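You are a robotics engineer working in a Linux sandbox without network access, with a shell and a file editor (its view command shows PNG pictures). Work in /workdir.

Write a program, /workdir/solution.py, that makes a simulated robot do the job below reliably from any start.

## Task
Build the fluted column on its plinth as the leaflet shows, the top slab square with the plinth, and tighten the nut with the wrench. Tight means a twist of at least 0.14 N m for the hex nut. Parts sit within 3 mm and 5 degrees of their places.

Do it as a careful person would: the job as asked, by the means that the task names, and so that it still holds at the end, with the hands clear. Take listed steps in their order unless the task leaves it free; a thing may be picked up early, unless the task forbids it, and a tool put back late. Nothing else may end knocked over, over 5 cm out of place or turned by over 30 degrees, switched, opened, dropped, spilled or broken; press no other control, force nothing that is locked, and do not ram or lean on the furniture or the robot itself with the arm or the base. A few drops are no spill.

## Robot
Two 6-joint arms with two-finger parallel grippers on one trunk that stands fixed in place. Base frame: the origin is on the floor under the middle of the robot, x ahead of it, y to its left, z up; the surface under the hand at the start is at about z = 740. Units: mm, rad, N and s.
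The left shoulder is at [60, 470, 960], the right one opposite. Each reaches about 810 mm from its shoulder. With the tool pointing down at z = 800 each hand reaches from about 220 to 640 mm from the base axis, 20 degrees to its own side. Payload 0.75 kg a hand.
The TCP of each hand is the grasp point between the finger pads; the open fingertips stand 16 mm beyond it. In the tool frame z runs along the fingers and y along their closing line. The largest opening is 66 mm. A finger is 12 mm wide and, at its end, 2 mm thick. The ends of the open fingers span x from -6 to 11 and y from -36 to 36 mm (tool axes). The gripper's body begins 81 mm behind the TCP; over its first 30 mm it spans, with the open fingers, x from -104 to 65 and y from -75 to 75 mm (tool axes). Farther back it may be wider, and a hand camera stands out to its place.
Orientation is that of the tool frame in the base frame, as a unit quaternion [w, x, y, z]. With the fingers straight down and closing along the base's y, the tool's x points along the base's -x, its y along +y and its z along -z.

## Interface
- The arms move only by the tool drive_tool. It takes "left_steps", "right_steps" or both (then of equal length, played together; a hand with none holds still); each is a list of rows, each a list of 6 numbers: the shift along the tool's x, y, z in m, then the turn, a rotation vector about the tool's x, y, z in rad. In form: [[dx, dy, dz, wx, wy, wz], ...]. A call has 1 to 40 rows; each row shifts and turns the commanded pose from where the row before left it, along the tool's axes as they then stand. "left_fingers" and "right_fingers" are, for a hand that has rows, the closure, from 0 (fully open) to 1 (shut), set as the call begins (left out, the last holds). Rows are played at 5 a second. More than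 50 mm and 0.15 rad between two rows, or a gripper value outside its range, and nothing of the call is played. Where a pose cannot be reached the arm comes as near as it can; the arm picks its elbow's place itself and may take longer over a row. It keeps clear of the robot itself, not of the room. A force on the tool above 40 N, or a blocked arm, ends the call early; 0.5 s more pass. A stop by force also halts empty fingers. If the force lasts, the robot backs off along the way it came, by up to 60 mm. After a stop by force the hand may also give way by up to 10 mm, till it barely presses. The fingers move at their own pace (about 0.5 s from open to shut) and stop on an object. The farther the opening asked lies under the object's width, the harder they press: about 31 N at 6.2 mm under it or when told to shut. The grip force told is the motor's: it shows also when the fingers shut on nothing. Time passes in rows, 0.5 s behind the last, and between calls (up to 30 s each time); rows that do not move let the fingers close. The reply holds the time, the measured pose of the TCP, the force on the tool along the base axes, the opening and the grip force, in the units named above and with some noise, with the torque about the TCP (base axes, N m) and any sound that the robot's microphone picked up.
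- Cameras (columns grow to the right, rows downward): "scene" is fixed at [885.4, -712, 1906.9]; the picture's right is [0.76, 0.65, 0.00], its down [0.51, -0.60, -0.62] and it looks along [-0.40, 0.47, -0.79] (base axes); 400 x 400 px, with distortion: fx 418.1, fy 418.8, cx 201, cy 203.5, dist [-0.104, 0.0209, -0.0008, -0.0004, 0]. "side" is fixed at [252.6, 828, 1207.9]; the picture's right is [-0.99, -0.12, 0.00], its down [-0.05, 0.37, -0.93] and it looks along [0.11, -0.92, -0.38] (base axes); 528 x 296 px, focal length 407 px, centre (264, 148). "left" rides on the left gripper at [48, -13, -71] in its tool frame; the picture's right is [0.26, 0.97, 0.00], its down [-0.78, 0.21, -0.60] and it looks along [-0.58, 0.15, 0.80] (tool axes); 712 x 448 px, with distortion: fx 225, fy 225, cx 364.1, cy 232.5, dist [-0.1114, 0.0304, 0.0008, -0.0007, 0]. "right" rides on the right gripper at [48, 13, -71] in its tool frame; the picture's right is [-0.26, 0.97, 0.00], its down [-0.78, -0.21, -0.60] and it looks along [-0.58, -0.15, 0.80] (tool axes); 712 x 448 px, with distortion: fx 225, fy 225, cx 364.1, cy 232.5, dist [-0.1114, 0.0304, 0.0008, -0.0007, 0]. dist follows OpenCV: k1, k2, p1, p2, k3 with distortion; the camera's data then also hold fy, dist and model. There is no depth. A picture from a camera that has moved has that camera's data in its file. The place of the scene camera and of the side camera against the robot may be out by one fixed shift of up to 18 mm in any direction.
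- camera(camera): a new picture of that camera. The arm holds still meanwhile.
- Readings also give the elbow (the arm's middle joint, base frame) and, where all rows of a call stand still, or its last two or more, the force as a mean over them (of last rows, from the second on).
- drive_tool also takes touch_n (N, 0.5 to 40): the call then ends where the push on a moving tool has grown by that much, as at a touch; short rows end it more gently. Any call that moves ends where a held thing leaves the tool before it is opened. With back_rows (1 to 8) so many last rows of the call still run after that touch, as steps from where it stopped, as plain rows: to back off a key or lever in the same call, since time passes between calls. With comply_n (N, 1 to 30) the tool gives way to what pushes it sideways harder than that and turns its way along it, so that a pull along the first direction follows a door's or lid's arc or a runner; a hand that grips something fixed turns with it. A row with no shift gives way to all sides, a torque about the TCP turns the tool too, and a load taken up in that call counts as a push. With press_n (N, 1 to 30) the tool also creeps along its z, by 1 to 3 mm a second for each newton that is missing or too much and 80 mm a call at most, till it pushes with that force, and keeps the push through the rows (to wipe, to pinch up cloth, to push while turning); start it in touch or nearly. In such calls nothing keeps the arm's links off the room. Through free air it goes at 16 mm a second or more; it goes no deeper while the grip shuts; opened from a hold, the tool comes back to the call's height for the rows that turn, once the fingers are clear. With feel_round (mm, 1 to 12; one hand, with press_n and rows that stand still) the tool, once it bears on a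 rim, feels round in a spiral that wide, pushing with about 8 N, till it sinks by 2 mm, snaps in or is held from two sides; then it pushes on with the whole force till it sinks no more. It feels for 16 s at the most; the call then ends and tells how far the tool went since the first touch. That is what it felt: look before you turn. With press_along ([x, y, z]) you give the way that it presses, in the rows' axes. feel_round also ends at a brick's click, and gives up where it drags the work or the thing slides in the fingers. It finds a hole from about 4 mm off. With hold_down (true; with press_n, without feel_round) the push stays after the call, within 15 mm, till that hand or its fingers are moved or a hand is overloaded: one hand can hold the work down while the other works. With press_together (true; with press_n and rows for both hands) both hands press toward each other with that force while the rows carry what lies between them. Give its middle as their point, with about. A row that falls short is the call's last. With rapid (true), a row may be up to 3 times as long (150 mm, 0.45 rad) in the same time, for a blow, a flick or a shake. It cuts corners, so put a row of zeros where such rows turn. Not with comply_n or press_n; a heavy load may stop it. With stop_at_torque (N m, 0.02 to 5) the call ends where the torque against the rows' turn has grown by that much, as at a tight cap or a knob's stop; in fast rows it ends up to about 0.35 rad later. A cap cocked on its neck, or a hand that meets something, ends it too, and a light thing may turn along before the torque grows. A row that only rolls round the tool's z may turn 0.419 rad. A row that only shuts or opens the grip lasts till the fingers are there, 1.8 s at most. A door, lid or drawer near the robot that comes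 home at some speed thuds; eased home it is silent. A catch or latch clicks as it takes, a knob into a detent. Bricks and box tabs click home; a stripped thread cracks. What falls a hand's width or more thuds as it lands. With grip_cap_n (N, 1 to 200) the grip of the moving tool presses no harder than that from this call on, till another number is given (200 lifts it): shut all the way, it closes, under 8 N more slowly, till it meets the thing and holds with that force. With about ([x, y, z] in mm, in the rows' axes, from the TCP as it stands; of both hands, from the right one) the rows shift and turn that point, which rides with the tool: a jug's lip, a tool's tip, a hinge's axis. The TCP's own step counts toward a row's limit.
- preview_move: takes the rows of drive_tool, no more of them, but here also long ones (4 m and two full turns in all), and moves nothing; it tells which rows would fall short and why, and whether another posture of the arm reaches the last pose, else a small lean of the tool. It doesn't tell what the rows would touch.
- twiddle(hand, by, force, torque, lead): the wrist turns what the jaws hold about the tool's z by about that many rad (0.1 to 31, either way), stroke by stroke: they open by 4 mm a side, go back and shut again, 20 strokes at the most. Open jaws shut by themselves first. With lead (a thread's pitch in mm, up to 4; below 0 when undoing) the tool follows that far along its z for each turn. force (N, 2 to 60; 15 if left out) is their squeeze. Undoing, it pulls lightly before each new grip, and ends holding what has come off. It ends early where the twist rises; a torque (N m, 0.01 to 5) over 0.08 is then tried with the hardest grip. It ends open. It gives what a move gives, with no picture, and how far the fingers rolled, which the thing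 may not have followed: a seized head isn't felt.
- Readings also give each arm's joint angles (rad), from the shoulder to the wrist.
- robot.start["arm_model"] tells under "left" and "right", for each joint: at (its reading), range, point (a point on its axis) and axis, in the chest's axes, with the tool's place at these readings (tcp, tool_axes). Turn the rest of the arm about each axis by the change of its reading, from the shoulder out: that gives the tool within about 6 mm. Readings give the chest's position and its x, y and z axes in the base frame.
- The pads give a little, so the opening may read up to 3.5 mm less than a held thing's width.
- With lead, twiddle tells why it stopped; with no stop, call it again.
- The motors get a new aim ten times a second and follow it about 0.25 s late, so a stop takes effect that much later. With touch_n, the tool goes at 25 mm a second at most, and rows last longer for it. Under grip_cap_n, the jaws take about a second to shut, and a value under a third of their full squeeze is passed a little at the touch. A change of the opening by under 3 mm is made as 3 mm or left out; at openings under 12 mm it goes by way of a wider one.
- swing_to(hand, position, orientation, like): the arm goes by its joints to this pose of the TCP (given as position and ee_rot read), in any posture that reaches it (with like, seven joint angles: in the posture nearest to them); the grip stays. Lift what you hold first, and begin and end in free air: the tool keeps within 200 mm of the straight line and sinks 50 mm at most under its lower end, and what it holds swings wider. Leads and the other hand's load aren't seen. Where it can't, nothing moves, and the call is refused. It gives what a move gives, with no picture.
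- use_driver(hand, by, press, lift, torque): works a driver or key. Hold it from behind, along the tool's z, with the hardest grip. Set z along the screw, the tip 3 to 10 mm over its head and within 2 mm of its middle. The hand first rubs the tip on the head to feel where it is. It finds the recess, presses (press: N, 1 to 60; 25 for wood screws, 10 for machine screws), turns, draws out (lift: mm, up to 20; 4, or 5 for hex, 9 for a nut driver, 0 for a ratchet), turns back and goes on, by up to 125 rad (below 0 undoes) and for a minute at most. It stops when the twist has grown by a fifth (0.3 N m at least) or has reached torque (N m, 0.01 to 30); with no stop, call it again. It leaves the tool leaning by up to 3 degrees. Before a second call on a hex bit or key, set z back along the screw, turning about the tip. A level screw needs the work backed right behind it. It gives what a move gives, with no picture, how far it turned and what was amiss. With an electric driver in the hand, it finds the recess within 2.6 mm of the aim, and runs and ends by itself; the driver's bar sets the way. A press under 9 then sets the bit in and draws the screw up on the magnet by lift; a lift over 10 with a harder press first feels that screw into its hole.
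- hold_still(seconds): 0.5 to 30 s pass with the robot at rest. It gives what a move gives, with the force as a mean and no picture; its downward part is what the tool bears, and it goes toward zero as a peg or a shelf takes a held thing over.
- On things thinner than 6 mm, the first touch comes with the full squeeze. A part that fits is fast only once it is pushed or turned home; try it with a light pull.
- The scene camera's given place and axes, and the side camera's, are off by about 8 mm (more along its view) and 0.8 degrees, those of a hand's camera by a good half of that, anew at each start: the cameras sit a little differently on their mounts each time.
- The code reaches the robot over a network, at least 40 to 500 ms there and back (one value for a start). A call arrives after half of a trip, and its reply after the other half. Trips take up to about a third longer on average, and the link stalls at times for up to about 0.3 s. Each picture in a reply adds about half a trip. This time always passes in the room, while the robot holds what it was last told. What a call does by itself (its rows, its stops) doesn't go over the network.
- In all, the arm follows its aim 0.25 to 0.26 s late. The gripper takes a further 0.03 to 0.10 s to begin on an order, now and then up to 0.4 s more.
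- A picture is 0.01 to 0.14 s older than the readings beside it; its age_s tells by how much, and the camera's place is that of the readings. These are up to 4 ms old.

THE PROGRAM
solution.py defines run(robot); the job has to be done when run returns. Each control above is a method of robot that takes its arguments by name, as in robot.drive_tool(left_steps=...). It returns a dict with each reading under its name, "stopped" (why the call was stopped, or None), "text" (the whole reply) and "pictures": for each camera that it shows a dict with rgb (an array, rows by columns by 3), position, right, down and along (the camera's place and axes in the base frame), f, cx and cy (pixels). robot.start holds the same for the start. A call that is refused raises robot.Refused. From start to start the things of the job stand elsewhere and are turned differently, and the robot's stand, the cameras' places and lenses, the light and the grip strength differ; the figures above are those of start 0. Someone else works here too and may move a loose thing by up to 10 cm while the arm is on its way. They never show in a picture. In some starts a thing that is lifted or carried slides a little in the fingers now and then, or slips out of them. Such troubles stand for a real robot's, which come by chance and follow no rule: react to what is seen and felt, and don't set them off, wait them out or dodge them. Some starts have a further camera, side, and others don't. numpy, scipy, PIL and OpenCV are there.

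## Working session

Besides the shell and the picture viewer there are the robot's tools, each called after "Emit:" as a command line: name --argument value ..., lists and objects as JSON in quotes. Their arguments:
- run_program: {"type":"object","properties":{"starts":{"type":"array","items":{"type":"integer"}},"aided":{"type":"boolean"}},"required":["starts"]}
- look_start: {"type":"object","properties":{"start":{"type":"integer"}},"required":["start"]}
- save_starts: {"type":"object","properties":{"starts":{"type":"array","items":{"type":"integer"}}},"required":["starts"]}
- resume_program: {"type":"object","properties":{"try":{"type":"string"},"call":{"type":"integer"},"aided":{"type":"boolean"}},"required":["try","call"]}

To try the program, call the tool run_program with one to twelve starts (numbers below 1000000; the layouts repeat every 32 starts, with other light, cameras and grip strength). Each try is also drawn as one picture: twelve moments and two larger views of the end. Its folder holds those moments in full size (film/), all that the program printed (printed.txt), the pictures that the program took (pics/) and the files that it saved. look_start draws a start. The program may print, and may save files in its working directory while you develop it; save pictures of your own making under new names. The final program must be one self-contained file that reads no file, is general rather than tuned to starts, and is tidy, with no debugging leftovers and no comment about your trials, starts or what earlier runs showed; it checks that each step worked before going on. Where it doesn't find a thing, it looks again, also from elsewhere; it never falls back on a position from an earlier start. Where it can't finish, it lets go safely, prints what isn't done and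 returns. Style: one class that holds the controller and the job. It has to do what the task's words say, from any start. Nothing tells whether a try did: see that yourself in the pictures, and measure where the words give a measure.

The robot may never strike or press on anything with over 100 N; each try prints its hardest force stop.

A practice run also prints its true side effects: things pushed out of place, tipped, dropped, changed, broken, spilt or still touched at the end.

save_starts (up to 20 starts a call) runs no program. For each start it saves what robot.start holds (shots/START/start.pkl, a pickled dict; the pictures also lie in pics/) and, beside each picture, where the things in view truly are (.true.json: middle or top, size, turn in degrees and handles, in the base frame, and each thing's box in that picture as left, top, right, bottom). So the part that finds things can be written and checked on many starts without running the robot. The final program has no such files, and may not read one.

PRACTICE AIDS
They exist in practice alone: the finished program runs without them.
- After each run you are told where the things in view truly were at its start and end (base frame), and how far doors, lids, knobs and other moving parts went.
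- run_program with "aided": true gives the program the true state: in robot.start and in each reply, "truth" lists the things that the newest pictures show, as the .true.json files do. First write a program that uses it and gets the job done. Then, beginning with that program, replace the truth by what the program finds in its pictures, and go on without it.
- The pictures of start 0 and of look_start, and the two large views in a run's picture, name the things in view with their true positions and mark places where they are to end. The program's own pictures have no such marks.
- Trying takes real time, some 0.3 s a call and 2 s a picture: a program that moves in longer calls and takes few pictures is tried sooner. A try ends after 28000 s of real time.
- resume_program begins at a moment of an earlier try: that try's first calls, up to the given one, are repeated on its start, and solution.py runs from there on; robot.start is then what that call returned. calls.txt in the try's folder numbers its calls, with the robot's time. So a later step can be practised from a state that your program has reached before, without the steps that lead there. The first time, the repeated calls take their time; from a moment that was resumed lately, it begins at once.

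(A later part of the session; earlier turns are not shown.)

```bash
cd /workdir && cat src/25_mesh.py src/20_plan.py; cat x15.py devlog.py lg.sh
```

```text
# ---------------------------------------------------------------- shapes, and fitting them to pictures

def loft(sections, closed=False):
    """Triangles over anticlockwise outlines that run from below, round the outside, upward."""
    sections = np.array(sections, float)
    count, n = sections.shape[:2]
    k = np.arange(n)
    triangles = []
    for a in range(count if closed else count - 1):
        low, high = a * n, (a + 1) % count * n
        triangles += [np.c_[low + k, low + (k + 1) % n, high + (k + 1) % n], np.c_[low + k, high + (k + 1) % n, high + k]]
    if not closed:
        fan = np.c_[np.zeros(n - 2, int), k[1:-1], k[2:]]
        triangles += [fan[:, ::-1], fan + (count - 1) * n]
    return sections.reshape(-1, 3), np.vstack(triangles)


def at_height(outline, z):
    return np.c_[outline, np.full(len(outline), z)]


def circle(radius, count=48, phase=0.0):
    angles = np.arange(count) * 2 * np.pi / count + phase
    return radius * np.c_[np.cos(angles), np.sin(angles)]


def block(x0, x1, y0, y1, z0, z1):
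    return loft([at_height([(x0, y0), (x1, y0), (x1, y1), (x0, y1)], z) for z in (z0, z1)])


def turned(profile, closed=True, count=48, phase=0.0):
    return loft([at_height(circle(r, count, phase), z) for r, z in profile], closed)


def pierced(corners, radius, height, per_side):
    """A plate with these corners and a round hole in its middle."""
    corners = np.array(corners, float)
    rim = np.vstack([np.linspace(a, b, per_side, endpoint=False) for a, b in zip(corners, np.roll(corners, -1, 0))])
    hole = circle(radius, len(rim), np.arctan2(*rim[per_side // 2, ::-1]) - np.pi / len(corners))
    return loft([at_height(hole, 0), at_height(rim, 0), at_height(rim, height), at_height(hole, height)], closed=True)


def make_mesh(*parts):
    """Joins lofts and lists each edge with the two triangles beside it."""
    starts = np.cumsum([0] + [len(points) for points, _ in parts])
    points = np.vstack([points for points, _ in parts])
    triangles = np.vstack([part[1] + start for part, start in zip(parts, starts)])
    a, b, c = points[triangles].transpose(1, 0, 2)
    normals = unit(np.cross(b - a, c - a))
    ends = np.sort(triangles[:, [0, 1, 1, 2, 2, 0]].reshape(-1, 2), axis=1)
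    order = np.lexsort(ends.T)
    sides = (order // 3).reshape(-1, 2)
    return Record(points=points, triangles=triangles, normals=normals, edges=ends[order[::2]], sides=sides,
                  sharp=(normals[sides[:, 0]] * normals[sides[:, 1]]).sum(1) < np.cos(deg(38)),
                  middle=(points.min(0) + points.max(0)) / 2, radius=np.linalg.norm(np.ptp(points, axis=0)) / 2)


def hidden_by(mesh, pose, eye, points, slack=1.2):
    """Which points (base frame) the mesh at this pose hides from the eye."""
    back = inv(pose)
    eye, rays = apply(back, eye), apply(back, points) - apply(back, eye)
    lengths = np.linalg.norm(rays, axis=1)
    near = np.linalg.norm(np.cross(rays, mesh.middle - eye), axis=1) < mesh.radius * lengths
    hidden = np.zeros(len(points), bool)
    if near.any():
        a, b, c = (mesh.points[mesh.triangles] - eye).transpose(1, 0, 2)
        facing = (a * mesh.normals).sum(1) < 0
        a, b, c, normals, rays = a[facing], b[facing], c[facing], mesh.normals[facing], rays[near]
        through = (rays @ np.cross(a, b).T <= 0) & (rays @ np.cross(b, c).T <= 0) & (rays @ np.cross(c, a).T <= 0)
        before = (rays @ normals.T) * (1 - slack / lengths[near])[:, None] < (a * normals).sum(1)
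        hidden[near] = (through & before).any(1)
    return hidden


def visible_edges(view, mesh, pose, spacing=4.0, blockers=()):
    """Points (the mesh's axes) about spacing pixels apart on the outline and the creases that the view shows."""
    eye = apply(inv(pose), view.eye)
    start, stop = mesh.points[mesh.edges[:, 0]], mesh.points[mesh.edges[:, 1]]
    facing = np.einsum("nkj,nj->nk", mesh.normals[mesh.sides], unit(eye - start))
    outline = (facing[:, 0] > 0) != (facing[:, 1] > 0)
    chosen = np.nonzero(outline | (mesh.sharp & (facing.min(1) > 0.08)))[0]
    pixels = view.project(apply(pose, mesh.points))
    lengths = np.minimum(np.linalg.norm(np.diff(pixels[mesh.edges[chosen]], axis=1)[:, 0], axis=1), 900) / spacing
    ends = np.cumsum(lengths)
    marks = np.arange(0.5, ends[-1] if len(ends) else 0)
    index = np.searchsorted(ends, marks)
    edge, share = chosen[index], 1 - (ends[index] - marks) / lengths[index]
    points = start[edge] + (stop - start)[edge] * share[:, None]
    world = apply(pose, points)
    pixels = view.project(world)
    keep = view.shows(pixels, 4)
    for other, place in [(mesh, pose)] + list(blockers):
        keep[keep] = ~hidden_by(other, place, view.eye, world[keep])
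    edge, share, points, world, pixels = edge[keep], share[keep], points[keep], world[keep], pixels[keep]
    along = unit(view.project(world + 0.5 * unit(stop - start)[edge] @ pose[:3, :3].T) - pixels)
    across = along[:, ::-1] * [1, -1]
    outward = view.project(world + 0.5 * mesh.normals[mesh.sides[edge]].sum(1) @ pose[:3, :3].T) - pixels
    across *= np.where((across * outward).sum(1) < 0, -1, 1)[:, None]
    return Record(points=points, pixels=pixels, across=across, outline=outline[edge], edge=edge, share=share)


def sample(image, pixels):
    flat = np.ascontiguousarray(pixels.reshape(-1, 2), np.float32)
    padded = np.resize(flat, (-(-len(flat) // 512), 512, 2)) if len(flat) else np.zeros((1, 1, 2), np.float32)
    values = cv2.remap(image, padded, None, cv2.INTER_LINEAR, borderMode=cv2.BORDER_REPLICATE)
    return values.reshape(-1, *image.shape[2:])[:len(flat)].reshape(pixels.shape[:-1] + image.shape[2:])


def edge_profiles(view, edges, reach):
    """Strength (0 to 1) of the picture's edges across each point, every half pixel out to reach."""
    offsets = np.arange(-reach - 1, reach + 1.25, 0.5)
    along = edges.across[:, ::-1] * [1, -1]
    lines = edges.pixels[:, None] + edges.across[:, None] * offsets[:, None]
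    colour = sum(sample(view.tones, lines + along[:, None] * step) for step in (-1.3, 0, 1.3)) / 3
    change = np.linalg.norm(colour[:, 4:] - colour[:, :-4], axis=2)
    return offsets[2:-2], change


def edge_candidates(view, edges, reach, count=4):
    """For each point the places (pixels across) and weights of the few clearest edges near it."""
    offsets, change = edge_profiles(view, edges, reach)
    left, middle, right = change[:, :-2], change[:, 1:-1], change[:, 2:]
    peaks = np.where((middle > left) & (middle >= right), middle, 0)
    places = offsets[1:-1] + 0.25 * (right - left) / np.maximum(2 * middle - left - right, 1e-6) * (peaks > 0)
    best = np.argsort(-peaks, axis=1)[:, :count]
    strength = np.take_along_axis(peaks, best, 1) ** 2
    return np.take_along_axis(places, best, 1), strength / (strength + CLEAR_EDGE ** 2)


CLEAR_EDGE = 0.09


def nearest_edges(places, weights, predicted, spread):
    """Soft choice among each point's candidates: the miss in pixels and how much it counts."""
    miss = places - predicted[:, None]
    belief = weights * np.exp(-0.5 * (miss / spread) ** 2)
    total = belief.sum(1)
    return (belief * miss).sum(1) / (total + 1e-9), total / (total + 0.25), belief.max(1)


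def fit_pose(mesh, pose, views, spread, reaches=(6, 3), blockers=(), spacing=4.0, carrier=None):
    """Moves the mesh until its edges lie on the pictures' edges.

    spread: how far (mm, rad, in the mesh's own axes) the pose may be off, or a matrix of six such ways.
    With a carrier, the pose is in that hand's axes.
    The score (0 to 1) is the share of its visible edges that the pictures bear out."""
    spread, spacing = np.diag(spread) if np.ndim(spread) == 1 else spread, min(spacing, mesh.radius / 5)
    change, score, normal, count = np.zeros(6), 0.0, np.eye(6), 0
    for reach in reaches:
        slopes, places, weights = [], [], []
        for view in views:
            here = (view.tools[carrier] if carrier else np.eye(4)) @ pose @ twist_pose(spread @ change)
            other = OTHER[view.hand]
            edges = visible_edges(view, mesh, here, spacing, [*blockers, (hand_mesh(round(view.widths[other])), view.tools[other])])
            if len(edges.points):
                moved = [view.project(apply(here, edges.points + 0.2 * axis)) - edges.pixels for axis in np.eye(3)]
                slope = np.einsum("knj,nj->nk", moved, edges.across) / 0.2
                slopes.append(np.c_[slope, np.cross(edges.points, slope)] @ spread)
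                found = edge_candidates(view, edges, reach)
                places.append(found[0])
                weights.append(found[1])
        if not slopes:
            break
        slope, places, weights, step = np.vstack(slopes), np.vstack(places), np.vstack(weights), np.zeros(6)
        for width in np.geomspace(reach * 0.55, max(0.7, reach * 0.2), 7):
            miss, counts, _ = nearest_edges(places, weights, slope @ step, width)
            weighted = slope.T * counts / (2.0 * width ** 2 + 1)
            normal = weighted @ slope + np.eye(6)
            step += np.linalg.solve(normal, weighted @ miss - change - step)
        change += step
        score, count = nearest_edges(places, weights, slope @ step, 0.9)[2].mean(), len(slope)
    return Record(pose=pose @ twist_pose(spread @ change), score=score, count=count,
                  doubt=np.sqrt(np.diag(spread @ np.linalg.inv(normal) @ spread.T)))


def spread_about(pivot, spread):
    """The matrix for fit_pose of a spread that is given in the axes of pivot, a pose in the mesh's own."""
    R, arm = pivot[:3, :3], np.cross(pivot[:3, 3], pivot[:3, :3].T).T
    return np.block([[R, arm], [np.zeros((3, 3)), R]]) * spread


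def joined(things, pose):
    """One mesh, in the axes of this pose, of several (mesh, pose)."""
    return make_mesh(*[(apply(inv(pose) @ place, mesh.points), mesh.triangles) for mesh, place in things])


def best_fit(mesh, poses, views, spread, blockers=(), carrier=None):
    """The best of the fits that start from these poses."""
    rough = [fit_pose(mesh, pose, views, spread, (12, 6, 3), blockers, 7.0, carrier) for pose in poses]
    return fit_pose(mesh, max(rough, key=lambda fit: fit.score).pose, views, spread, (4, 3), blockers, 4.0, carrier)


def fit_on_level(mesh, pose, views, across, up, tilt, yaw, reaches, blockers=(), spacing=4.0):
    """fit_pose with a spread in level axes about the mesh's middle."""
    pivot = inv(pose) @ shift(*apply(pose, mesh.middle))
    return fit_pose(mesh, pose, views, spread_about(pivot, [across, across, up, tilt, tilt, yaw]), reaches, blockers, spacing)


def levelled(mesh, pose, floor):
    """The nearest pose at which one of the mesh's axes is upright and its origin's level, or else its lowest point, is on the floor."""
    axis = np.abs(pose[2, :3]).argmax()
    T, lean = pose.copy(), np.cross(pose[:3, axis] * np.sign(pose[2, axis]), UP)
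    T[:3, :3] = Rotation.from_rotvec(unit(lean) * np.arcsin(np.linalg.norm(lean))).as_matrix() @ pose[:3, :3]
    T[:3, 3] += apply(pose, mesh.middle) - apply(T, mesh.middle)
    return shift(z=floor - min(apply(T, mesh.points)[:, 2].min(), T[2, 3])) @ T


def is_level(pose):
    return np.abs(pose[2, :3]).max() > 0.9997


# ---------------------------------------------------------------- room for the arms

def solid(pose, half, rounding=0.0, wall=None):
    """An obstacle: a box with rounded upright edges; with wall, only a shell that thick about its sides."""
    return Record(pose=pose, half=np.array(half, float), rounding=rounding, wall=wall)


def moved(solids, pose):
    return [solid(pose @ s.pose, s.half, s.rounding, s.wall) for s in solids]


def distance_to(thing, points):
    local = np.abs((points - thing.pose[:3, 3]) @ thing.pose[:3, :3])
    dx, dy = local[..., 0] - thing.half[0] + thing.rounding, local[..., 1] - thing.half[1] + thing.rounding
    side = np.hypot(np.maximum(dx, 0), np.maximum(dy, 0)) + np.minimum(np.maximum(dx, dy), 0) - thing.rounding
    if thing.wall is not None:
        side = np.abs(side + thing.wall / 2) - thing.wall / 2
    dz = local[..., 2] - thing.half[2]
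    return np.hypot(np.maximum(side, 0), np.maximum(dz, 0)) + np.minimum(np.maximum(side, dz), 0)


def clearances(points, radii, solids, far):
    """How far each ball is from the nearest solid, far at most."""
    flat, radii = points.reshape(-1, 3), np.broadcast_to(radii, points.shape[:-1]).ravel()
    least, x, y, z = np.full(len(flat), float(far)), *flat.T.copy()
    reach = radii + far
    for thing in solids:
        middle, half = thing.pose[:3, 3], np.abs(thing.pose[:3, :3]) @ thing.half
        near = np.nonzero((z - reach < middle[2] + half[2]) & (np.abs(x - middle[0]) < half[0] + reach)
                          & (np.abs(y - middle[1]) < half[1] + reach))[0]
        if len(near):
            least[near] = np.minimum(least[near], distance_to(thing, flat[near]) - radii[near])
    return least.reshape(points.shape[:-1])


def batch_frames(hand, Q):
    """Elbow, wrist and tool axes for many sets of joint angles."""
    s = SIDE[hand]
    upper = STAND[hand][:3, :3] @ turns(2, -s * Q[:, 0]) @ turns(1, Q[:, 1])
    elbow = STAND[hand][:3, 3] + upper @ [ELBOW_OFFSET, 0, UPPER_ARM]
    fore = upper @ turns(1, Q[:, 2])
    wrist = elbow + FOREARM * fore[:, :, 2]
    return elbow, wrist, fore @ turns(2, -s * Q[:, 3]) @ turns(1, Q[:, 4]) @ turns(2, -s * Q[:, 5])


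ARM_SHARES = np.array([0.0, 0.2, 0.35, 0.5, 0.62, 0.74, 0.87, 1.0])
ARM_RADII = np.array([45.0, 35, 35, 38, 42, 42, 42, 42])


def body_points(hand, Q, balls):
    """Centres (one set for each row of Q) and radii of the balls on the tool and along the forearm."""
    elbow, wrist, R = batch_frames(hand, np.atleast_2d(Q))
    tool = wrist[:, None] + (balls[:, :3] + [0, 0, HAND]) @ R.transpose(0, 2, 1)
    arm = elbow[:, None] + (wrist - elbow)[:, None] * ARM_SHARES[:, None]
    return np.concatenate([tool, arm], 1), np.r_[balls[:, 3], ARM_RADII]


def arm_solids(hand, q, width):
    """An arm at these joint angles, as an obstacle for the other."""
    _, upper, elbow, _, _, tool = arm_frames(hand, q)
    return ([solid(upper @ shift(20, 0, 150), (60, 45, 190), 20), solid(elbow @ shift(z=150), (45, 45, 195), 30)]
            + moved([solid(shift(z=-150), (40, 45, 50), 25), solid(shift(z=-92), (30, 78, 20)),
                     solid(shift(-20, 0, -108), (88, 26, 42)), solid(shift(z=-50), (28, width / 2 + 27, 25)),
                     solid(shift(2, 0, -5), (15, width / 2 + 14, 21))], tool))


class Room:
    """What one arm, with its load, has to keep clear of."""

    def __init__(self, hand, balls, solids):
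        self.hand, self.balls = hand, balls
        self.solids = solids + [solid(shift(*SHOULDER[hand] - [0, 0, 60]), (75, 75, 110), 75)]

    def clearance(self, Q, far=45.0):
        """The least distance to anything, at most far, for each set of joint angles."""
        return clearances(*body_points(self.hand, Q, self.balls), self.solids, far).min(1)

    def path(self, start, goal, rng, margin):
< truncated lines 292-331 >
...es:
                    node, half = len(branch) - 1, []
                    while node is not None:
                        half.append(branch[node][0])
                        node = branch[node][1]
                    halves.append(half)
                return shorten(halves[0][::-1] + halves[1][1:], is_free, rng)
        return None


def shorten(path, is_free, rng):
    for attempt in range(16):
        k = 0
        while attempt % 5 == 0 and k < len(path) - 2:
            if is_free(path[k], path[k + 2]):
                del path[k + 1]
            else:
                k += 1
        if len(path) == 2:
            break
        k, share = rng.integers(1, len(path) - 1), rng.uniform(0.2, 0.8)
        corner = path[k] + (path[k - 1] * share + path[k + 1] * (1 - share) - path[k]) * rng.uniform(0.1, 0.6, 6)
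        if is_free(path[k - 1], corner) and is_free(corner, path[k + 1]):
            path[k] = corner
    return path


BACK_OFF = 42.0


class Station:
    """One hand taking a part from a place, or bringing it there along a way; rates each grasp of the part."""

    def __init__(self, hand, kind, way, solids, play, extra=0.0):
        self.hand, self.kind, self.way, self.solids, self.play = hand, kind, way, solids, play
        tools = np.array(way) @ np.array([hold.tool for hold in kind.grasps])[:, None]
        self.Q = inverse(hand, np.concatenate([tools] + [tools[:, -1:] @ shift(z=-BACK_OFF * k / 3) for k in (1, 2, 3)], 1))
        spare = ease_along(self.Q)
        stretch = 0.2 / np.sin(np.maximum(np.nan_to_num(self.Q[:, len(way) - 1, 2]) - 0.196, 0.1) / 2)
        self.bound = np.where(spare > 0.01, 0.25 / (np.abs(spare) + 0.03) + stretch, np.inf) + extra
        self.costs = {}

    def cost(self, k):
        if k not in self.costs:
            balls = hand_balls(self.hand, self.kind.grasps[k].width + 2 * self.play)
            balls[:, 3] += np.minimum(0.04 * (TIP[2] - balls[:, 2]), 6)
            room = Room(self.hand, balls, self.solids).clearance(self.Q[k], 12).min()
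            self.costs[k] = self.bound[k] + 4 / (room + 0.5) if room > 0.3 else np.inf
        return self.costs[k]


def best_carry(takes, puts, patience=400):
    """The cheapest way to carry a part from one of these stations to one of those, in one grasp; None if none."""
    pairs = [(take, put) for take in takes for put in puts if take.hand == put.hand]
    if not pairs:
        return None
    own = np.array([hold.cost for hold in takes[0].kind.grasps])
    bounds = np.array([take.bound + put.bound + own for take, put in pairs])
    best = None
    for index in np.argsort(bounds, axis=None):
        pair, k = divmod(index, len(own))
        if bounds[pair, k] + 0.7 >= (best.cost if best else np.inf) or patience < 0:
            break
        take, put = pairs[pair]
        patience -= (k not in take.costs) + (k not in put.costs)
        if take.cost(k) < np.inf and take.cost(k) + put.cost(k) + own[k] < (best.cost if best else np.inf):
            best = Record(cost=take.cost(k) + put.cost(k) + own[k], hand=take.hand, grasp=take.kind.grasps[k],
                          play=take.play, start=take.way[-1], way=put.way, staged=False)
    return best


def carry_costs(takes, choices):
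    """The cost of the best carry to each of several lists of stations; a fixed high one where it takes two grasps."""
    carries = [best_carry(takes, puts, 60) for puts in choices]
    return [min(carry.cost, 12.0) if carry else 12.0 for carry in carries]


def cheapest(stations, count):
    """For each hand and grasp, the least cost among these stations."""
    costs = {hand: np.full(count, np.inf) for hand in SIDE}
    for station in stations:
        for k in np.nonzero(station.bound + 0.3 < costs[station.hand])[0]:
            costs[station.hand][k] = min(costs[station.hand][k], station.cost(k))
    return costs
OVER=(465,-110)

def overtighten(b):
    """goes on pulling to learn where the thread gives"""
    pull=ColumnBuilder.pull_spanner
    def more(b,hand,axis,start,stop):
        start=pull(b,hand,axis,start,stop)
        if b.tight:
            print('OVER from here');tool=inv(b.held[hand].in_hand);b.tight=False;b.over=True
            for k in range(30):
                if start-deg(5)<stop-0.01: return start
                b.swivel(hand,b.local@axis,tool,start,start-deg(5),step=deg(2),rest=2);start-=deg(5);b.turned+=deg(5)
                if b.twist_felt(hand)>1.0 or b.turned>deg(230): break
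            b.tight=True
        return start
    ColumnBuilder.pull_spanner=more
def run(robot):
    r=Counted(robot);r.cap=1900;b=ColumnBuilder(r);b.G=np.eye(4);job_spies();print(os.getcwd())
    if any(abs(t['centre'][0]-OVER[0])+abs(t['centre'][1]-OVER[1])<2 for t in r.truth or [] if t['name']=='column plinth'): overtighten(b)
    guarded(b,b.build)

import pickle,time,traceback
np.set_printoptions(precision=2,suppress=True,linewidth=170)
class OutOfTime(BaseException): pass
class Counted:
    cap=1e9
    def __init__(s,robot,n=0): s._r=robot;s.n=n;s.start=robot.start;s.Refused=robot.Refused;s.truth=robot.start.get('truth');s.t=robot.start.get('t',0);s.seen={t['name']:t for t in s.truth or []}
    def __getattr__(s,k):
        f=getattr(s._r,k)
        def g(**a):
            if s.t>s.cap: raise OutOfTime()
            s.n+=1;o=f(**a);s.t=o.get('t',s.t)
            if o.get('stopped') or any('out of reach' in k or 'fall short' in k for k in o): print('   !! call',s.n,k,o.get('stopped'),[k_+': '+str(o[k_])[:150] for k_ in o if 'reach' in k_ or 'short' in k_])
            for k_ in o:
                if 'sound' in k_ or 'heard' in k_: print('   ~~ call',s.n,k_,o[k_])
            if 'truth' in o and o.get('pictures'):
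                s.truth=o['truth']
                for t in s.truth: s.seen[t['name']]=t
            return o
        return g
def pack(views): return [{k:x for k,x in v.__dict__.items() if k not in('tones','clear')} for v in views]

import glob
KIND={'fluted stave':STAVE,'base ring':BASE_RING,'thin neck ring':NECK_RING,'flared ring':FLARED_RING,'square top slab':SLAB,'steel strap':STRAP,'hex nut':NUT,'spanner':SPANNER,'column plinth':PLINTH}
LEAF={0:(607,-260,-7),4:(740,-200,0),38:(700,-275,1),45:(660,-85,5),52:(620,-270,3),63:(700,-140,-3)}
def truth_pose(t):
    k=KIND[t['name']];T=shift(*t['centre'][:2],t['foot_top_z'][0])@rot_z(deg(t['yaw']))
    if k is PLINTH: T=T@rot_z(np.pi/2)
    if k is SPANNER: T=T@shift(76.5,2,1)@rot_z(deg(13.8))
    if k is STAVE and t['tilt']>45: T=shift(*t['centre'])@rot_z(deg(t['yaw']))@rot_y(-np.pi/2)@shift(z=-81)
    return T
def fixtures_for(P,leaf=None):
    x,y,a=leaf or (P[0,3]+200,P[1,3]-220,0)
    return [Part(BOARD,P@shift(-155,30)),Part(RACK,P@shift(-30,240)),Part(LEAFLET,shift(x,y,P[2,3])@rot_z(deg(a))@shift(97))]
KINDS={k.name:k for k in [*KIND.values(),BOARD,RACK,LEAFLET]};KINDS['unseen']=UNSEEN;UNSEEN.name='unseen'
class _P(pickle.Pickler):
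    def persistent_id(s,o): return o.name if isinstance(o,Record) and any(o is k for k in KINDS.values()) else None
class _U(pickle.Unpickler):
    def persistent_load(s,n): return KINDS[n]
def _mk(cls,d):
    o=cls.__new__(cls);o.__dict__.update(d);return o
def save(b,name=None,**extra):
    d={k:v for k,v in b.__dict__.items() if k not in('robot','reply','parts','held','plinth','lost','fixtures','survey') and not callable(v)}
    for k in 'parts','lost','fixtures': d['_'+k]=[dict(p.__dict__) for p in getattr(b,k)]
    d['_held']={h:b.parts.index(p) if p else None for h,p in b.held.items()};d['_stand']=dict(STAND)
    d['_survey']=b.survey and dict(b.survey.__dict__,views=[],layers={},inland=b.survey.inland.astype(np.float16))
    d['_reply']={k:v for k,v in b.reply.items() if k!='pictures'};d['_n']=b.robot.n;d['_extra']=extra
    _P(open(name or 'ck_%d.pkl'%b.robot.n,'wb')).dump(d)
def load(robot,path):
    d=_U(open(path,'rb')).load();n=d.pop('_n');r=Counted(robot,n) if robot else None;b=ColumnBuilder.__new__(ColumnBuilder);b.robot=r
    for k in 'parts','lost','fixtures': setattr(b,k,[_mk(Part,p) for p in d.pop('_'+k)])
    b.held={h:None if i is None else b.parts[i] for h,i in d.pop('_held').items()};STAND.update(d.pop('_stand'))
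    S=d.pop('_survey');b.survey=S and _mk(Survey,dict(S,inland=S['inland'].astype(float)))
    b.plinth=next((p for p in b.parts if p.kind is PLINTH),None);b.reply=d.pop('_reply');b.extra=d.pop('_extra');b.__dict__.update(d);return b
def six(T): return pose_twist(T)*[1,1,1,57.3,57.3,57.3]
def spy(name,after=None,before=None):
    f=getattr(ColumnBuilder,name)
    def g(b,*a,**k):
        pre=before(b,*a,**k) if before else None
        o=f(b,*a,**k)
        if after:
            m=after(b,o,pre,*a,**k)
            if m is not None: print('%4d %5.0fs %-7s'%(b.robot.n,b.robot.t,name),m,flush=True)
        return o
    setattr(ColumnBuilder,name,g)
SHOTS=[]
def _shot(b,o,pre,*a,**k):
    SHOTS.append(dict(n=b.robot.n,local=b.local,view={k:x for k,x in o.__dict__.items() if k not in('tones','clear','rgb')},errors=b.errors,truth=b.robot.truth,
                      parts=[(p.kind.name,p.pose,p.in_hand,[h for h in SIDE if b.held[h] is p],p.fitted) for p in b.parts]))
def true_near(b,part):
    c=apply(inv(b.G)@part.pose,part.kind.mesh.middle);L=[t for t in b.robot.truth or [] if KIND.get(t['name']) is part.kind]
    if not L: return ''
    t=min(L,key=lambda t:np.linalg.norm(t['centre']-c));return 'TRUE c%s yaw %s tilt %s'%(np.array(t['centre'])-c,t['yaw'],t['tilt'])
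TRACK=[]
def _pl_before(b,hand,commands,rest=0,**k): return b.read_joints(hand),b.command[hand].copy(),b.robot.t
def _pl_after(b,o,pre,hand,commands,rest=0,**k):
    TRACK.append(dict(n=b.robot.n,hand=hand,q0=pre[0],c0=pre[1],t0=pre[2],t=b.robot.t,commands=np.array(commands),rest=rest,q=b.read_joints(hand),ok=o,opt=k,aim=b.__dict__.get('_aim'),held=b.held[hand] and b.held[hand].kind.name,F=b.reply[hand+'_contact_force'],M=b.reply[hand+'_wrist_torque'],w=b.width(hand)));b._aim=None
def _tr_before(b,hand,path,*a,**k): b._aim=path[-1]-b.errors[hand][:6]
def dump_track(): pickle.dump(TRACK,open('track.pkl','wb'));pickle.dump(SHOTS,open('shots.pkl','wb'))
def to_file():
    import builtins
    f=open('log.txt','w');globals()['print']=lambda *a,**k:builtins.print(*a,file=f,flush=True)
def spies():
    to_file()
    spy('picture',_shot);spy('play',_pl_after,_pl_before);spy('track',None,_tr_before)
    spy('take',lambda b,o,pre,p,c,**k:'%s %s w%.1f lean %.0f cost %.1f width %.1f at %s'%(p.kind.name,c.hand,c.grasp.width,np.degrees(c.grasp.lean),c.cost,b.width(c.hand),p.pose[:3,3].round()))
    spy('check',lambda b,o,pre,p,*a,**k:'%s score %.2f n%d moved %s'%(p.kind.name,o.score,o.count,six(inv(pre)@o.pose).round(1)),lambda b,p,*a,**k:p.pose)
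    spy('gauge',lambda b,o,pre,h,*a,**k:'score %.2f n%d doubt %s moved %s local %s'%(o.score,o.count,o.doubt[:3].round(1),six(inv(pre)@o.pose).round(1),(apply(b.local,b.tool(h)[:3,3])-b.tool(h)[:3,3]).round(1)),lambda b,h,*a,**k:b.held[h].in_hand)
    spy('guide',lambda b,o,pre,h,P,*a,**k:'z%.1f calls %d off %s F%s'%(P[-1][2,3]-b.plinth.pose[2,3],b.robot.n-pre,(-o*[1,1,1,57.3,57.3,57.3]).round(1),np.round(b.reply[h+'_contact_force'])),lambda b,*a,**k:b.robot.n)
    spy('spot_nut',lambda b,o,pre,p,v:'z%.2f behind %.0f %s'%(p.pose[2,3]-b.plinth.pose[2,3]-STRAP_TOP,np.degrees(o),tr(b,NUT)))
    spy('twist_felt',lambda b,o,pre,h:'%.2f turned %.0f off %s w%.1f'%(o,np.degrees(b.turned),six(inv(b.on_plinth(STRAP_TOP))@b.load_pose(h)).round(1),b.width(h)))
    spy('plan_strokes',lambda b,o,pre,p:'%s lean %.0f sweep %.0f cost %.1f'%(o.hand,np.degrees(o.grasp.lean),np.degrees(o.sweep),o.cost))
    spy('let_go',lambda b,o,pre,h,P:'off %s %s'%((o*[1,1,1,57.3,57.3,57.3]).round(1),true_rel(b,pre)),lambda b,h,P:b.held[h])
def true_rel(b,part):
    c=apply(inv(b.G)@part.pose,part.kind.mesh.middle);L=[t for t in b.robot.truth or [] if KIND.get(t['name']) is part.kind]
    if not L: return ''
    t=min(L,key=lambda t:np.linalg.norm(t['centre']-c));P=apply(inv(b.G),b.plinth.pose[:3,3]);d=np.array(t['centre'])-P.round()
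    return 'TRUE %s r%.1f az%.0f yaw %s tilt %s'%(d,np.hypot(*d[:2]),np.degrees(np.arctan2(d[1],d[0])),t['yaw'],t['tilt'])

def tr(b,kind):
    L=[t for t in b.robot.truth or [] if KIND.get(t['name']) is kind]
    if not L: return 'unseen'
    t=L[0];P=apply(inv(b.G),b.plinth.pose[:3,3]).round();return 'T%s y%s t%s'%(np.array(t['centre'])-P,t['yaw'],t['tilt'])
def fm(b,h,A):
    F=np.array(b.reply.get(h+'_mean force',b.reply[h+'_contact_force']),float);M=np.array(b.reply[h+'_wrist_torque'],float);r=(b.tool(h)[:3,3]-A[:3,3])/1000
    return 'F%s tz%.2f w%.1f g%.1f'%(F.round(0),(M+np.cross(r,F))[2],b.width(h),b.reply[h+'_finger_force'])

def stock_text(b):
    out=[]
    for p in b.loose():
        c=apply(p.pose,p.kind.mesh.middle);out.append('%s%s%s'%(p.kind.name[:6],c.round().astype(int).tolist(),'' if is_level(p.pose) else '/'))
    return 'fitted %d missing %s | %s'%(len(b.column()),[k.name for k in KIND.values() if b.missing(k)],' '.join(out))
def _workplace(b,o,pre):
    t=b.robot.seen.get('column plinth');b.G=np.eye(4)
    if t: b.G=b.plinth.pose@inv(min(alike(PLINTH,truth_pose(t)),key=lambda T:abs(heading(T))))
    return 'plinth %s G %s fixtures %s'%(b.plinth.pose[:3,3].round(1),(b.plinth.pose[:3,3]-apply(inv(b.G),b.plinth.pose[:3,3])).round(1),[(f.kind.name,f.pose[:2,3].round().tolist()) for f in b.fixtures])
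def _adv(b):
    save(b);dump_track();print('---- %4d %5.0fs cpu %.0f  next: %s%s'%(b.robot.n,b.robot.t,time.process_time(),[w for w,_,_ in b.steps_left()][:1],' (in doubt)'*b.in_doubt))
def job_spies():
    spies()
    spy('find_workplace',_workplace);spy('advance',None,_adv);spy('take_stock',lambda b,o,pre,v:'%d views '%len(v)+stock_text(b))
    spy('inspect_nut',lambda b,o,pre,p:'score %.2f n%d tilt %.0f z %.1f %s'%(o.score,o.count,np.degrees(np.arccos(min(1,p.pose[2,2]))),p.pose[2,3]-b.table,true_near(b,p)))
    spy('tug_clear',lambda b,o,pre,p:p.kind.name);spy('set_aside',lambda b,o,pre,g:'%s %s'%([p.kind.name for p in g],o));spy('free_hand',lambda b,o,pre,h:h)
    def note(b,kind,fits):
        if len(fits)==1 and hasattr(fits[0],'likeness') and b.plinth and b.off_axis(fits[0].pose)<45 and len(b.column())>1: print('     still_there',kind.name,'score %.2f n%d likeness %.2f'%(fits[0].score,fits[0].count,fits[0].likeness))
    ColumnBuilder.note=note
def guarded(b,f):
    try: f()
    except OutOfTime: print('OUT OF TIME')
    except Exception: print(traceback.format_exc())
    dump_track();import resource,builtins
    m='END calls %d t %.0f cpu %.0f rss %d left %s'%(b.robot.n,b.robot.t,time.process_time(),resource.getrusage(resource.RUSAGE_SELF).ru_maxrss//1000,list(dict.fromkeys(w for w,_,_ in b.steps_left()))[:2]);print(m);builtins.print(m)
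#!/bin/bash
# lg.sh run from to [pattern-to-drop]
sed -E 's/ +/ /g; s/\[ /[/g; s/\. / /g; s/\.\]/]/g; s/^ //' runs/$1/log.txt | awk -v a=$2 -v b=$3 '{n=($1=="----")?$2:(($1 ~ /^[0-9]+$/)?$1:n)} n>=a && n<=b' | grep -vE "${4:-XXXX}" | cut -c1-${W:-170}
```

```bash
cd /workdir && for s in 96 102; do echo == $s; ./lg.sh 015_start$s 0 2000 "check|guide|still_there|free_hand" | W=150 cut -c1-165 | head -60; done
```

```text
== 96
/workdir/runs/015_start96
---- 0 0s cpu 0 next: ['fit the base ring'] (in doubt)
70 109s find_workplace plinth [414.3 -6.5 738.5] G [-0.7 3.5 -1.5] fixtures [('leaflet', [699.0, -264.0]), ('rack', [383.0, 234.0]), ('tool board', [259.0, 23.0])]
70 109s take_stock 20 views fitted 1 missing [] | stave[220, 187, 820] stave[687, 148, 820] stave[608, 194, 820] stave[577, 5, 820] stave[522, 134, 820] stave[392, 1
80 138s take base ring right w15.5 lean -30 cost 4.8 width 13.8 at [310 -180 740]
84 146s gauge score 0.63 n333 doubt [0.1 0.1 0.1] moved [0.3 2.2 1.8 -0.4 1.9 -2.1] local [-0.8 0.1 0.2]
91 157s let_go off [-1 -0.4 0.3 -0.1 0.2 0.4] TRUE [1 0 34] r1.0 az0 yaw 121.0 tilt 0
---- 91 157s cpu 16 next: ['fit the stave']
103 175s take stave left w9.6 lean -30 cost 2.6 width 8.6 at [339 334 741]
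106 181s gauge score 0.67 n157 doubt [0.2 0.7 0.8] moved [-1.6 1.7 -4.5 -1.1 0.7 1.7] local [0.9 0.4 0.6]
112 191s let_go off [-0 -0.3 3 0.9 0.1 0.2] TRUE [-24 -25 109] r34.7 az-134 yaw -135.0 tilt 0
---- 112 191s cpu 18 next: ['fit the stave']
121 205s take stave left w9.6 lean -30 cost 2.6 width 8.6 at [523 134 740]
124 209s gauge score 0.75 n118 doubt [0.2 0.7 0.4] moved [-0.9 0.5 0.1 0.1 0.4 -0.6] local [1.2 0.6 1 ]
131 220s let_go off [0.2 0.6 2.3 -0.4 -0.1 0.3] TRUE [26 25 109] r36.1 az44 yaw 45.0 tilt 0
---- 131 220s cpu 20 next: ['fit the stave']
140 233s take stave left w9.6 lean -20 cost 2.7 width 8.7 at [220 189 741]
143 238s gauge score 0.69 n136 doubt [0.2 0.6 0.4] moved [-0.8 0.2 0.1 0.1 0.3 0.4] local [1.1 0.5 1 ]
149 249s let_go off [0.5 -0 1.3 -0 0.1 0.1] TRUE [-35 -1 109] r35.0 az-178 yaw -180.0 tilt 0
---- 149 249s cpu 22 next: ['fit the stave']
159 263s take stave left w9.6 lean -20 cost 2.8 width 8.5 at [392 124 741]
162 265s gauge score 0.81 n100 doubt [0.3 0.5 0.4] moved [-0 -0.5 0.3 -0.1 0.1 0.1] local [0.5 0.7 1.6]
169 276s let_go off [0 1.3 2 -0.5 -0 0.9] TRUE [-1 35 109] r35.0 az92 yaw 91.0 tilt 0
---- 169 276s cpu 24 next: ['fit the stave']
180 295s take stave right w9.6 lean -50 cost 4.7 width 8.5 at [577 5 739]
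183 299s gauge score 0.71 n127 doubt [0.3 0.8 0.3] moved [-0.5 0.2 0.5 0 0.1 -0.3] local [-0.7 -0.4 2 ]
192 312s let_go off [-0.7 0.1 0.1 0 0.2 4 ] TRUE [1 -36 109] r36.0 az-88 yaw -88.0 tilt 0
Could not fit the stave this time.
---- 192 312s cpu 25 next: ['fit the stave']
201 324s take stave right w9.6 lean -20 cost 3.9 width 8.7 at [415 -41 768]
204 326s gauge score 0.74 n88 doubt [0.3 0.6 0.4] moved [-0.6 0.5 0.1 0.1 0.1 0 ] local [0.3 -0.3 1.4]
210 336s let_go off [-0.3 0.2 0.7 -0.1 0.1 0.8] TRUE [2 -35 109] r35.1 az-87 yaw -90.0 tilt 0
---- 210 336s cpu 26 next: ['fit the stave']
225 358s take stave left w9.6 lean -40 cost 5.3 width 8.5 at [686 149 740]
231 372s gauge score 0.79 n263 doubt [0.1 0.6 0.4] moved [1.2 4.2 4.2 1.1 -0.5 2 ] local [1.3 0.8 1.6]
243 388s let_go off [-0.5 -0.4 1.2 0.1 0.4 -1.4] TRUE [-25 24 109] r34.7 az136 yaw 135.0 tilt 0
---- 243 388s cpu 29 next: ['fit the stave']
Looking again, because the stave is not between the fingers.
---- 257 410s cpu 30 next: ['fit the stave'] (in doubt)
326 518s take_stock 20 views fitted 8 missing [] | stave[608, 194, 820] stave[587, 62, 820] flared[471, -187, 747] top sl[462, -402, 746] neck r[267, -353, 744] span
Looking again, because the left arm cannot reach that far.
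---- 332 538s cpu 44 next: ['fit the stave'] (in doubt)
401 646s take_stock 20 views fitted 8 missing [] | stave[608, 194, 820] stave[587, 62, 820] flared[471, -187, 747] top sl[462, -402, 746] neck r[267, -353, 744] span
413 674s take stave right w9.6 lean -70 cost 9.5 width 8.4 at [586 60 739]
416 677s gauge score 0.78 n210 doubt [0.3 0.8 0.3] moved [-0.2 -0.2 0.2 -0 -0.1 0.6] local [0.2 -0.6 0.8]
424 689s let_go off [-0.6 0.8 -1.5 -1.3 -0.1 2.4] TRUE [36 2 109] r36.1 az3 yaw 2.0 tilt 0
Could not fit the stave this time.
---- 424 689s cpu 56 next: ['fit the stave']
435 703s take stave right w9.6 lean -40 cost 5.4 width 8.7 at [450 -6 766]
438 705s gauge score 0.74 n126 doubt [0.2 0.8 0.4] moved [-0.5 -0.3 0.2 -0 0.2 -0 ] local [-0.1 -0.5 1.4]
454 725s let_go off [0.4 -0 1.9 0.9 0 -0 ] TRUE [36 1 109] r36.0 az2 yaw 0.0 tilt 0
---- 454 725s cpu 57 next: ['fit the stave']
465 744s take stave left w28.8 lean -40 cost 8.7 width 27.8 at [607 195 740]
!! call 467 drive_tool stopped in row 15 (left hand): the held thing left the tool; the commanded pose is now the measured one []
~~ call 467 heard thud, thud
Looking again, because the left arm was stopped: stopped in row 15 (left hand): the held thing left the tool; the commanded pose is now the measured one.
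---- 467 748s cpu 60 next: ['fit the stave'] (in doubt)
537 857s take_stock 20 views fitted 9 missing [] | flared[471, -187, 747] neck r[267, -353, 744] top sl[462, -402, 745] spanne[232, 42, 759] strap[284, 43, 759] stav
537 857s set_aside [] False
Looking again, because there is no way to carry the stave.
== 102
/workdir/runs/015_start102
---- 0 0s cpu 0 next: ['fit the base ring'] (in doubt)
70 117s find_workplace plinth [517.2 -9.2 739.8] G [2.2 0.8 -0.2] fixtures [('leaflet', [796.0, -271.0]), ('rack', [487.0, 231.0]), ('tool board', [362.0, 21.0])]
70 117s take_stock 20 views fitted 1 missing [] | stave[654, 327, 821] stave[428, 347, 821] stave[783, 203, 821] stave[641, 105, 821] stave[312, 253, 821] stave[668,
83 148s take base ring right w15.5 lean -30 cost 5.0 width 14.5 at [335 -218 741]
91 163s gauge score 0.57 n671 doubt [0.1 0.1 0.1] moved [-0.4 -3.9 1.2 -0.5 1.4 2.9] local [-0.2 -0.2 0.4]
101 177s let_go off [-0 0.9 -0.2 -0 0.2 2.2] TRUE [0 0 34] r0.0 az0 yaw -157.0 tilt 0
---- 101 177s cpu 16 next: ['fit the stave']
112 198s take stave left w9.6 lean -40 cost 2.8 width 8.5 at [429 347 740]
115 204s gauge score 0.76 n105 doubt [0.3 0.8 0.5] moved [1.5 0.5 0 0 -0.2 -0.9] local [1.3 0.9 -0.2]
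127 221s let_go off [-0.6 -0.3 0.5 0.3 0.2 0.1] TRUE [27 23 109] r35.5 az40 yaw 45.0 tilt 0
---- 127 221s cpu 18 next: ['fit the stave']
140 240s take stave left w9.6 lean -50 cost 3.2 width 8.5 at [653 329 740]
146 253s gauge score 0.58 n276 doubt [0.3 0.4 0.4] moved [-0.7 0.6 -1.7 1 0.9 -1.2] local [5 0.9 -0.8]
158 271s let_go off [0.6 0.2 -0 -0.9 -0.1 -0.9] TRUE [-2 36 109] r36.1 az93 yaw 90.0 tilt 0
---- 158 271s cpu 20 next: ['fit the stave']
169 292s take stave left w9.6 lean -40 cost 3.3 width 8.5 at [501 110 741]
172 296s gauge score 0.73 n142 doubt [0.3 0.7 0.4] moved [-0.4 0.3 0.5 0 -0.2 0.5] local [-0.6 2.1 1.6]
185 314s let_go off [0.2 -0.6 3.7 1.3 0.2 -0 ] TRUE [-24 -25 109] r34.7 az-134 yaw -135.0 tilt 0
Could not fit the stave this time.
---- 185 314s cpu 22 next: ['fit the stave']
198 336s take stave right w28.8 lean -30 cost 4.8 width 27.8 at [494 -37 770]
201 337s gauge score 0.58 n156 doubt [0.3 0.3 0.2] moved [-2.3 -1.9 -0.7 -0.5 0.5 1 ] local [-0.8 0.5 0.8]
217 359s let_go off [-0.7 -0.1 2.4 0.3 1.3 -0.4] TRUE [-25 -24 109] r34.7 az-136 yaw -136.0 tilt 0
Could not fit the stave this time.
---- 217 359s cpu 22 next: ['fit the stave']
Looking again, because the stave is not where it was expected.
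---- 223 369s cpu 23 next: ['fit the stave'] (in doubt)
291 482s take_stock 20 views fitted 4 missing [] | stave[668, -7, 821] stave[783, 203, 820] stave[312, 253, 821] stave[492, -33, 849] stave[641, 105, 821] stave[630,
304 510s take stave right w28.8 lean -20 cost 5.7 width 27.8 at [491 -35 770]
307 512s gauge score 0.59 n137 doubt [0.3 0.3 0.3] moved [-1.9 -0.1 -0.1 0.2 0.3 0.2] local [-0.4 -0.3 0.4]
315 526s let_go off [0.2 -1.1 2.1 0.3 0.5 -0.4] TRUE [-26 -25 109] r36.1 az-136 yaw -135.0 tilt 0
---- 315 526s cpu 34 next: ['fit the stave']
324 541s take stave right w27.0 lean -60 cost 13.6 width 25.6 at [668 -7 740]
327 546s gauge score 0.69 n191 doubt [0.5 0.5 0.1] moved [-0.2 -0.1 0.3 0.1 0 2.8] local [-0.9 -0.7 -0.1]
334 557s let_go off [-0.2 2.2 0.7 0.3 0.6 0.9] TRUE [-151 -187 81] r240.4 az-129 yaw -90.0 tilt 0
343 574s take stave right w9.6 lean -60 cost 3.9 width 8.4 at [367 -194 740]
346 580s gauge score 0.76 n159 doubt [0.3 0.8 0.3] moved [0 0.2 -0 0 -0.2 1.5] local [2.1 -6.3 2.3]
359 599s let_go off [0.3 -0.5 0.2 1.4 -0.2 0.4] TRUE [35 -4 109] r35.2 az-7 yaw 0.0 tilt 0
Could not fit the stave this time.
---- 359 599s cpu 37 next: ['fit the stave']
369 612s take stave right w9.6 lean -60 cost 5.2 width 8.2 at [554 -10 769]
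375 619s gauge score 0.61 n390 doubt [0.2 0.6 0.3] moved [0 -0.9 1.2 0.1 -0.3 1.3] local [1.3 -5.9 1.8]
386 635s let_go off [0.1 -0.1 -0 1 0 0.6] TRUE [36 -2 109] r36.1 az-3 yaw 0.0 tilt 0
---- 386 635s cpu 39 next: ['fit the stave']
397 655s take stave left w9.6 lean -30 cost 4.0 width 8.7 at [312 254 741]
400 660s gauge score 0.59 n150 doubt [0.2 0.5 0.5] moved [-0.6 0.3 0.1 0.1 -0.1 0.2] local [0.7 -1.1 -0.2]
407 672s let_go off [0.1 -1.2 4.5 1.7 0.1 -1.7] TRUE [-36 0 109] r36.0 az180 yaw -180.0 tilt 0
Could not fit the stave this time.
---- 407 672s cpu 40 next: ['fit the stave']
420 693s take stave left w9.6 lean 30 cost 4.5 width 8.7 at [481 -8 773]
423 695s gauge score 0.84 n15 doubt [3 0.7 0.6] moved [-0.6 0.1 0.1 -0 0.3 -0.3] local [-1.5 -1 -0.6]
440 718s let_go off [-1.6 1.9 3.7 0.3 0.5 0 ] TRUE [-36 -5 109] r36.3 az-172 yaw -179.0 tilt 0
Could not fit the stave this time.
---- 440 718s cpu 41 next: ['fit the stave']
453 738s take stave left w9.6 lean -50 cost 5.0 width 8.2 at [483 -10 770]
456 740s gauge score 0.68 n153 doubt [0.3 0.7 0.4] moved [0.7 0.3 0.2 0 -0.5 1.1] local [0.3 0.4 0.9]
474 764s let_go off [-0.4 0.5 0.5 0 0.2 0.2] TRUE [-36 -3 109] r36.1 az-175 yaw -179.0 tilt 0
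---- 474 764s cpu 42 next: ['fit the stave']
483 778s take stave left w28.8 lean -40 cost 7.5 width 27.8 at [641 107 741]
```

```bash
cd /workdir && cat src/15_hand.py; ls runs/015_start96 | head -30; head -c 1500 runs/015_start96/calls.txt
```

```text
# ---------------------------------------------------------------- the gripper's shape

OPEN = 66.0
TIP = np.array([3.3, 0.0, 16.0])
TIP_HALF = 5.8
# Sections of a finger: z, least and greatest x, inner and outer y beyond half the opening.
FINGER = np.array([(-75, -24, 24, 7.5, 27), (-55, -27, 29, 7.5, 27), (-45, -24, 29, 6.3, 25), (-33, -20.5, 21, 5, 22),
                   (16, -2.5, 9.1, 0.2, 1.6)])


def finger_sections(width, side):
    sections = []
    for z, x0, x1, inner, outer in FINGER:
        y0, y1 = sorted((side * (width / 2 + inner), side * (width / 2 + outer)))
        sections.append([(x0, y0, z), (x1, y0, z), (x1, y1, z), (x0, y1, z)])
    return sections


def finger_balls():
    balls = []
    for z, count in (15, 3), (10, 3), (2, 3), (-7, 3), (-19, 3), (-35, 3), (-58, 3):
        x0, x1, inner, outer = (np.interp(z, FINGER[:, 0], column) for column in FINGER.T[1:])
        radius = (outer - inner) * 0.58
        balls += [(x, (inner + outer) / 2, z, radius) for x in np.linspace(x0 + 0.8 * radius, x1 - 0.8 * radius, count)]
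    return np.array(balls)


FINGER_BALLS = finger_balls()
BODY_BALLS = np.array([(x, y, -93, 22) for x in (-11, 11) for y in (-60, -30, 0, 30, 60)]
                      + [(0, y, -128, 38) for y in (-20, 20)] + [(0, 0, -165, 40), (50, -13, -78, 15),
                                                                 (-48, 0, -122, 30), (-82, 0, -118, 34)], float)


def hand_balls(hand, width):
    """Balls (x, y, z and radius, in tool axes) that cover the gripper at this opening."""
    finger = FINGER_BALLS + [0, width / 2, 0, 0]
    return np.vstack([finger, finger * [1, -1, 1, 1], BODY_BALLS * [1, SIDE[hand], 1, 1]])
calls.txt
ck_0.pkl
ck_112.pkl
ck_131.pkl
ck_149.pkl
ck_169.pkl
ck_192.pkl
ck_210.pkl
ck_243.pkl
ck_257.pkl
ck_332.pkl
ck_424.pkl
ck_454.pkl
ck_467.pkl
ck_537.pkl
ck_603.pkl
ck_669.pkl
ck_735.pkl
ck_801.pkl
ck_91.pkl
film
film.png
log.txt
pics
printed.txt
shots.pkl
solution.py
track.pkl
1 0.8 s swing_to
2 2.8 s drive_tool
3 3.7 s swing_to
4 5.7 s drive_tool
5 5.8 s preview_move
6 8.4 s drive_tool
7 8.6 s preview_move
8 12.8 s drive_tool
9 12.9 s camera
10 13.1 s preview_move
11 17.6 s drive_tool
12 17.7 s camera
13 17.9 s preview_move
14 20.5 s drive_tool
15 20.6 s camera
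16 20.8 s preview_move
17 24.6 s drive_tool
18 24.8 s camera
19 25.0 s preview_move
20 30.2 s drive_tool
21 30.3 s camera
22 30.6 s preview_move
23 37.0 s drive_tool
24 37.1 s camera
25 37.3 s preview_move
26 42.5 s drive_tool
27 42.6 s camera
28 42.9 s preview_move
29 46.1 s drive_tool
30 46.2 s camera
31 46.4 s preview_move
32 49.4 s drive_tool
33 49.5 s camera
34 49.8 s preview_move
35 53.4 s drive_tool
36 53.5 s camera
37 53.7 s preview_move
38 58.9 s drive_tool
39 59.1 s preview_move
40 62.5 s drive_tool
41 62.6 s camera
42 62.8 s preview_move
43 67.3 s drive_tool
44 67.4 s camera
45 67.6 s preview_move
46 70.2 s drive_tool
47 70.3 s camera
48 70.5 s preview_move
49 74.4 s drive_tool
50 74.5 s camera
51 74.7 s preview_move
52 79.9 s drive_tool
53 80.0 s camera
54 80.2 s preview_move
55 86.7 s drive_tool
56 86.8 s camera
57 87.0 s preview_move
58 92.2 s drive_tool
59 92.4 s camera
60 92.6 s preview_move
61 96.0 s drive_tool
62 96.1 s camera
63 96.3 s preview_move
64 99.4 s drive_tool
65 99.5 s camera
66 99.7 s preview_move
67 103.3 s drive_tool
68 103.4 s camera
69 103.6 s preview_move
70 109.0 s drive_tool
71 124.5 s drive_tool
72 125.3 s swing_to
73 125.5 s preview_move
74 130.3 s dri
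```

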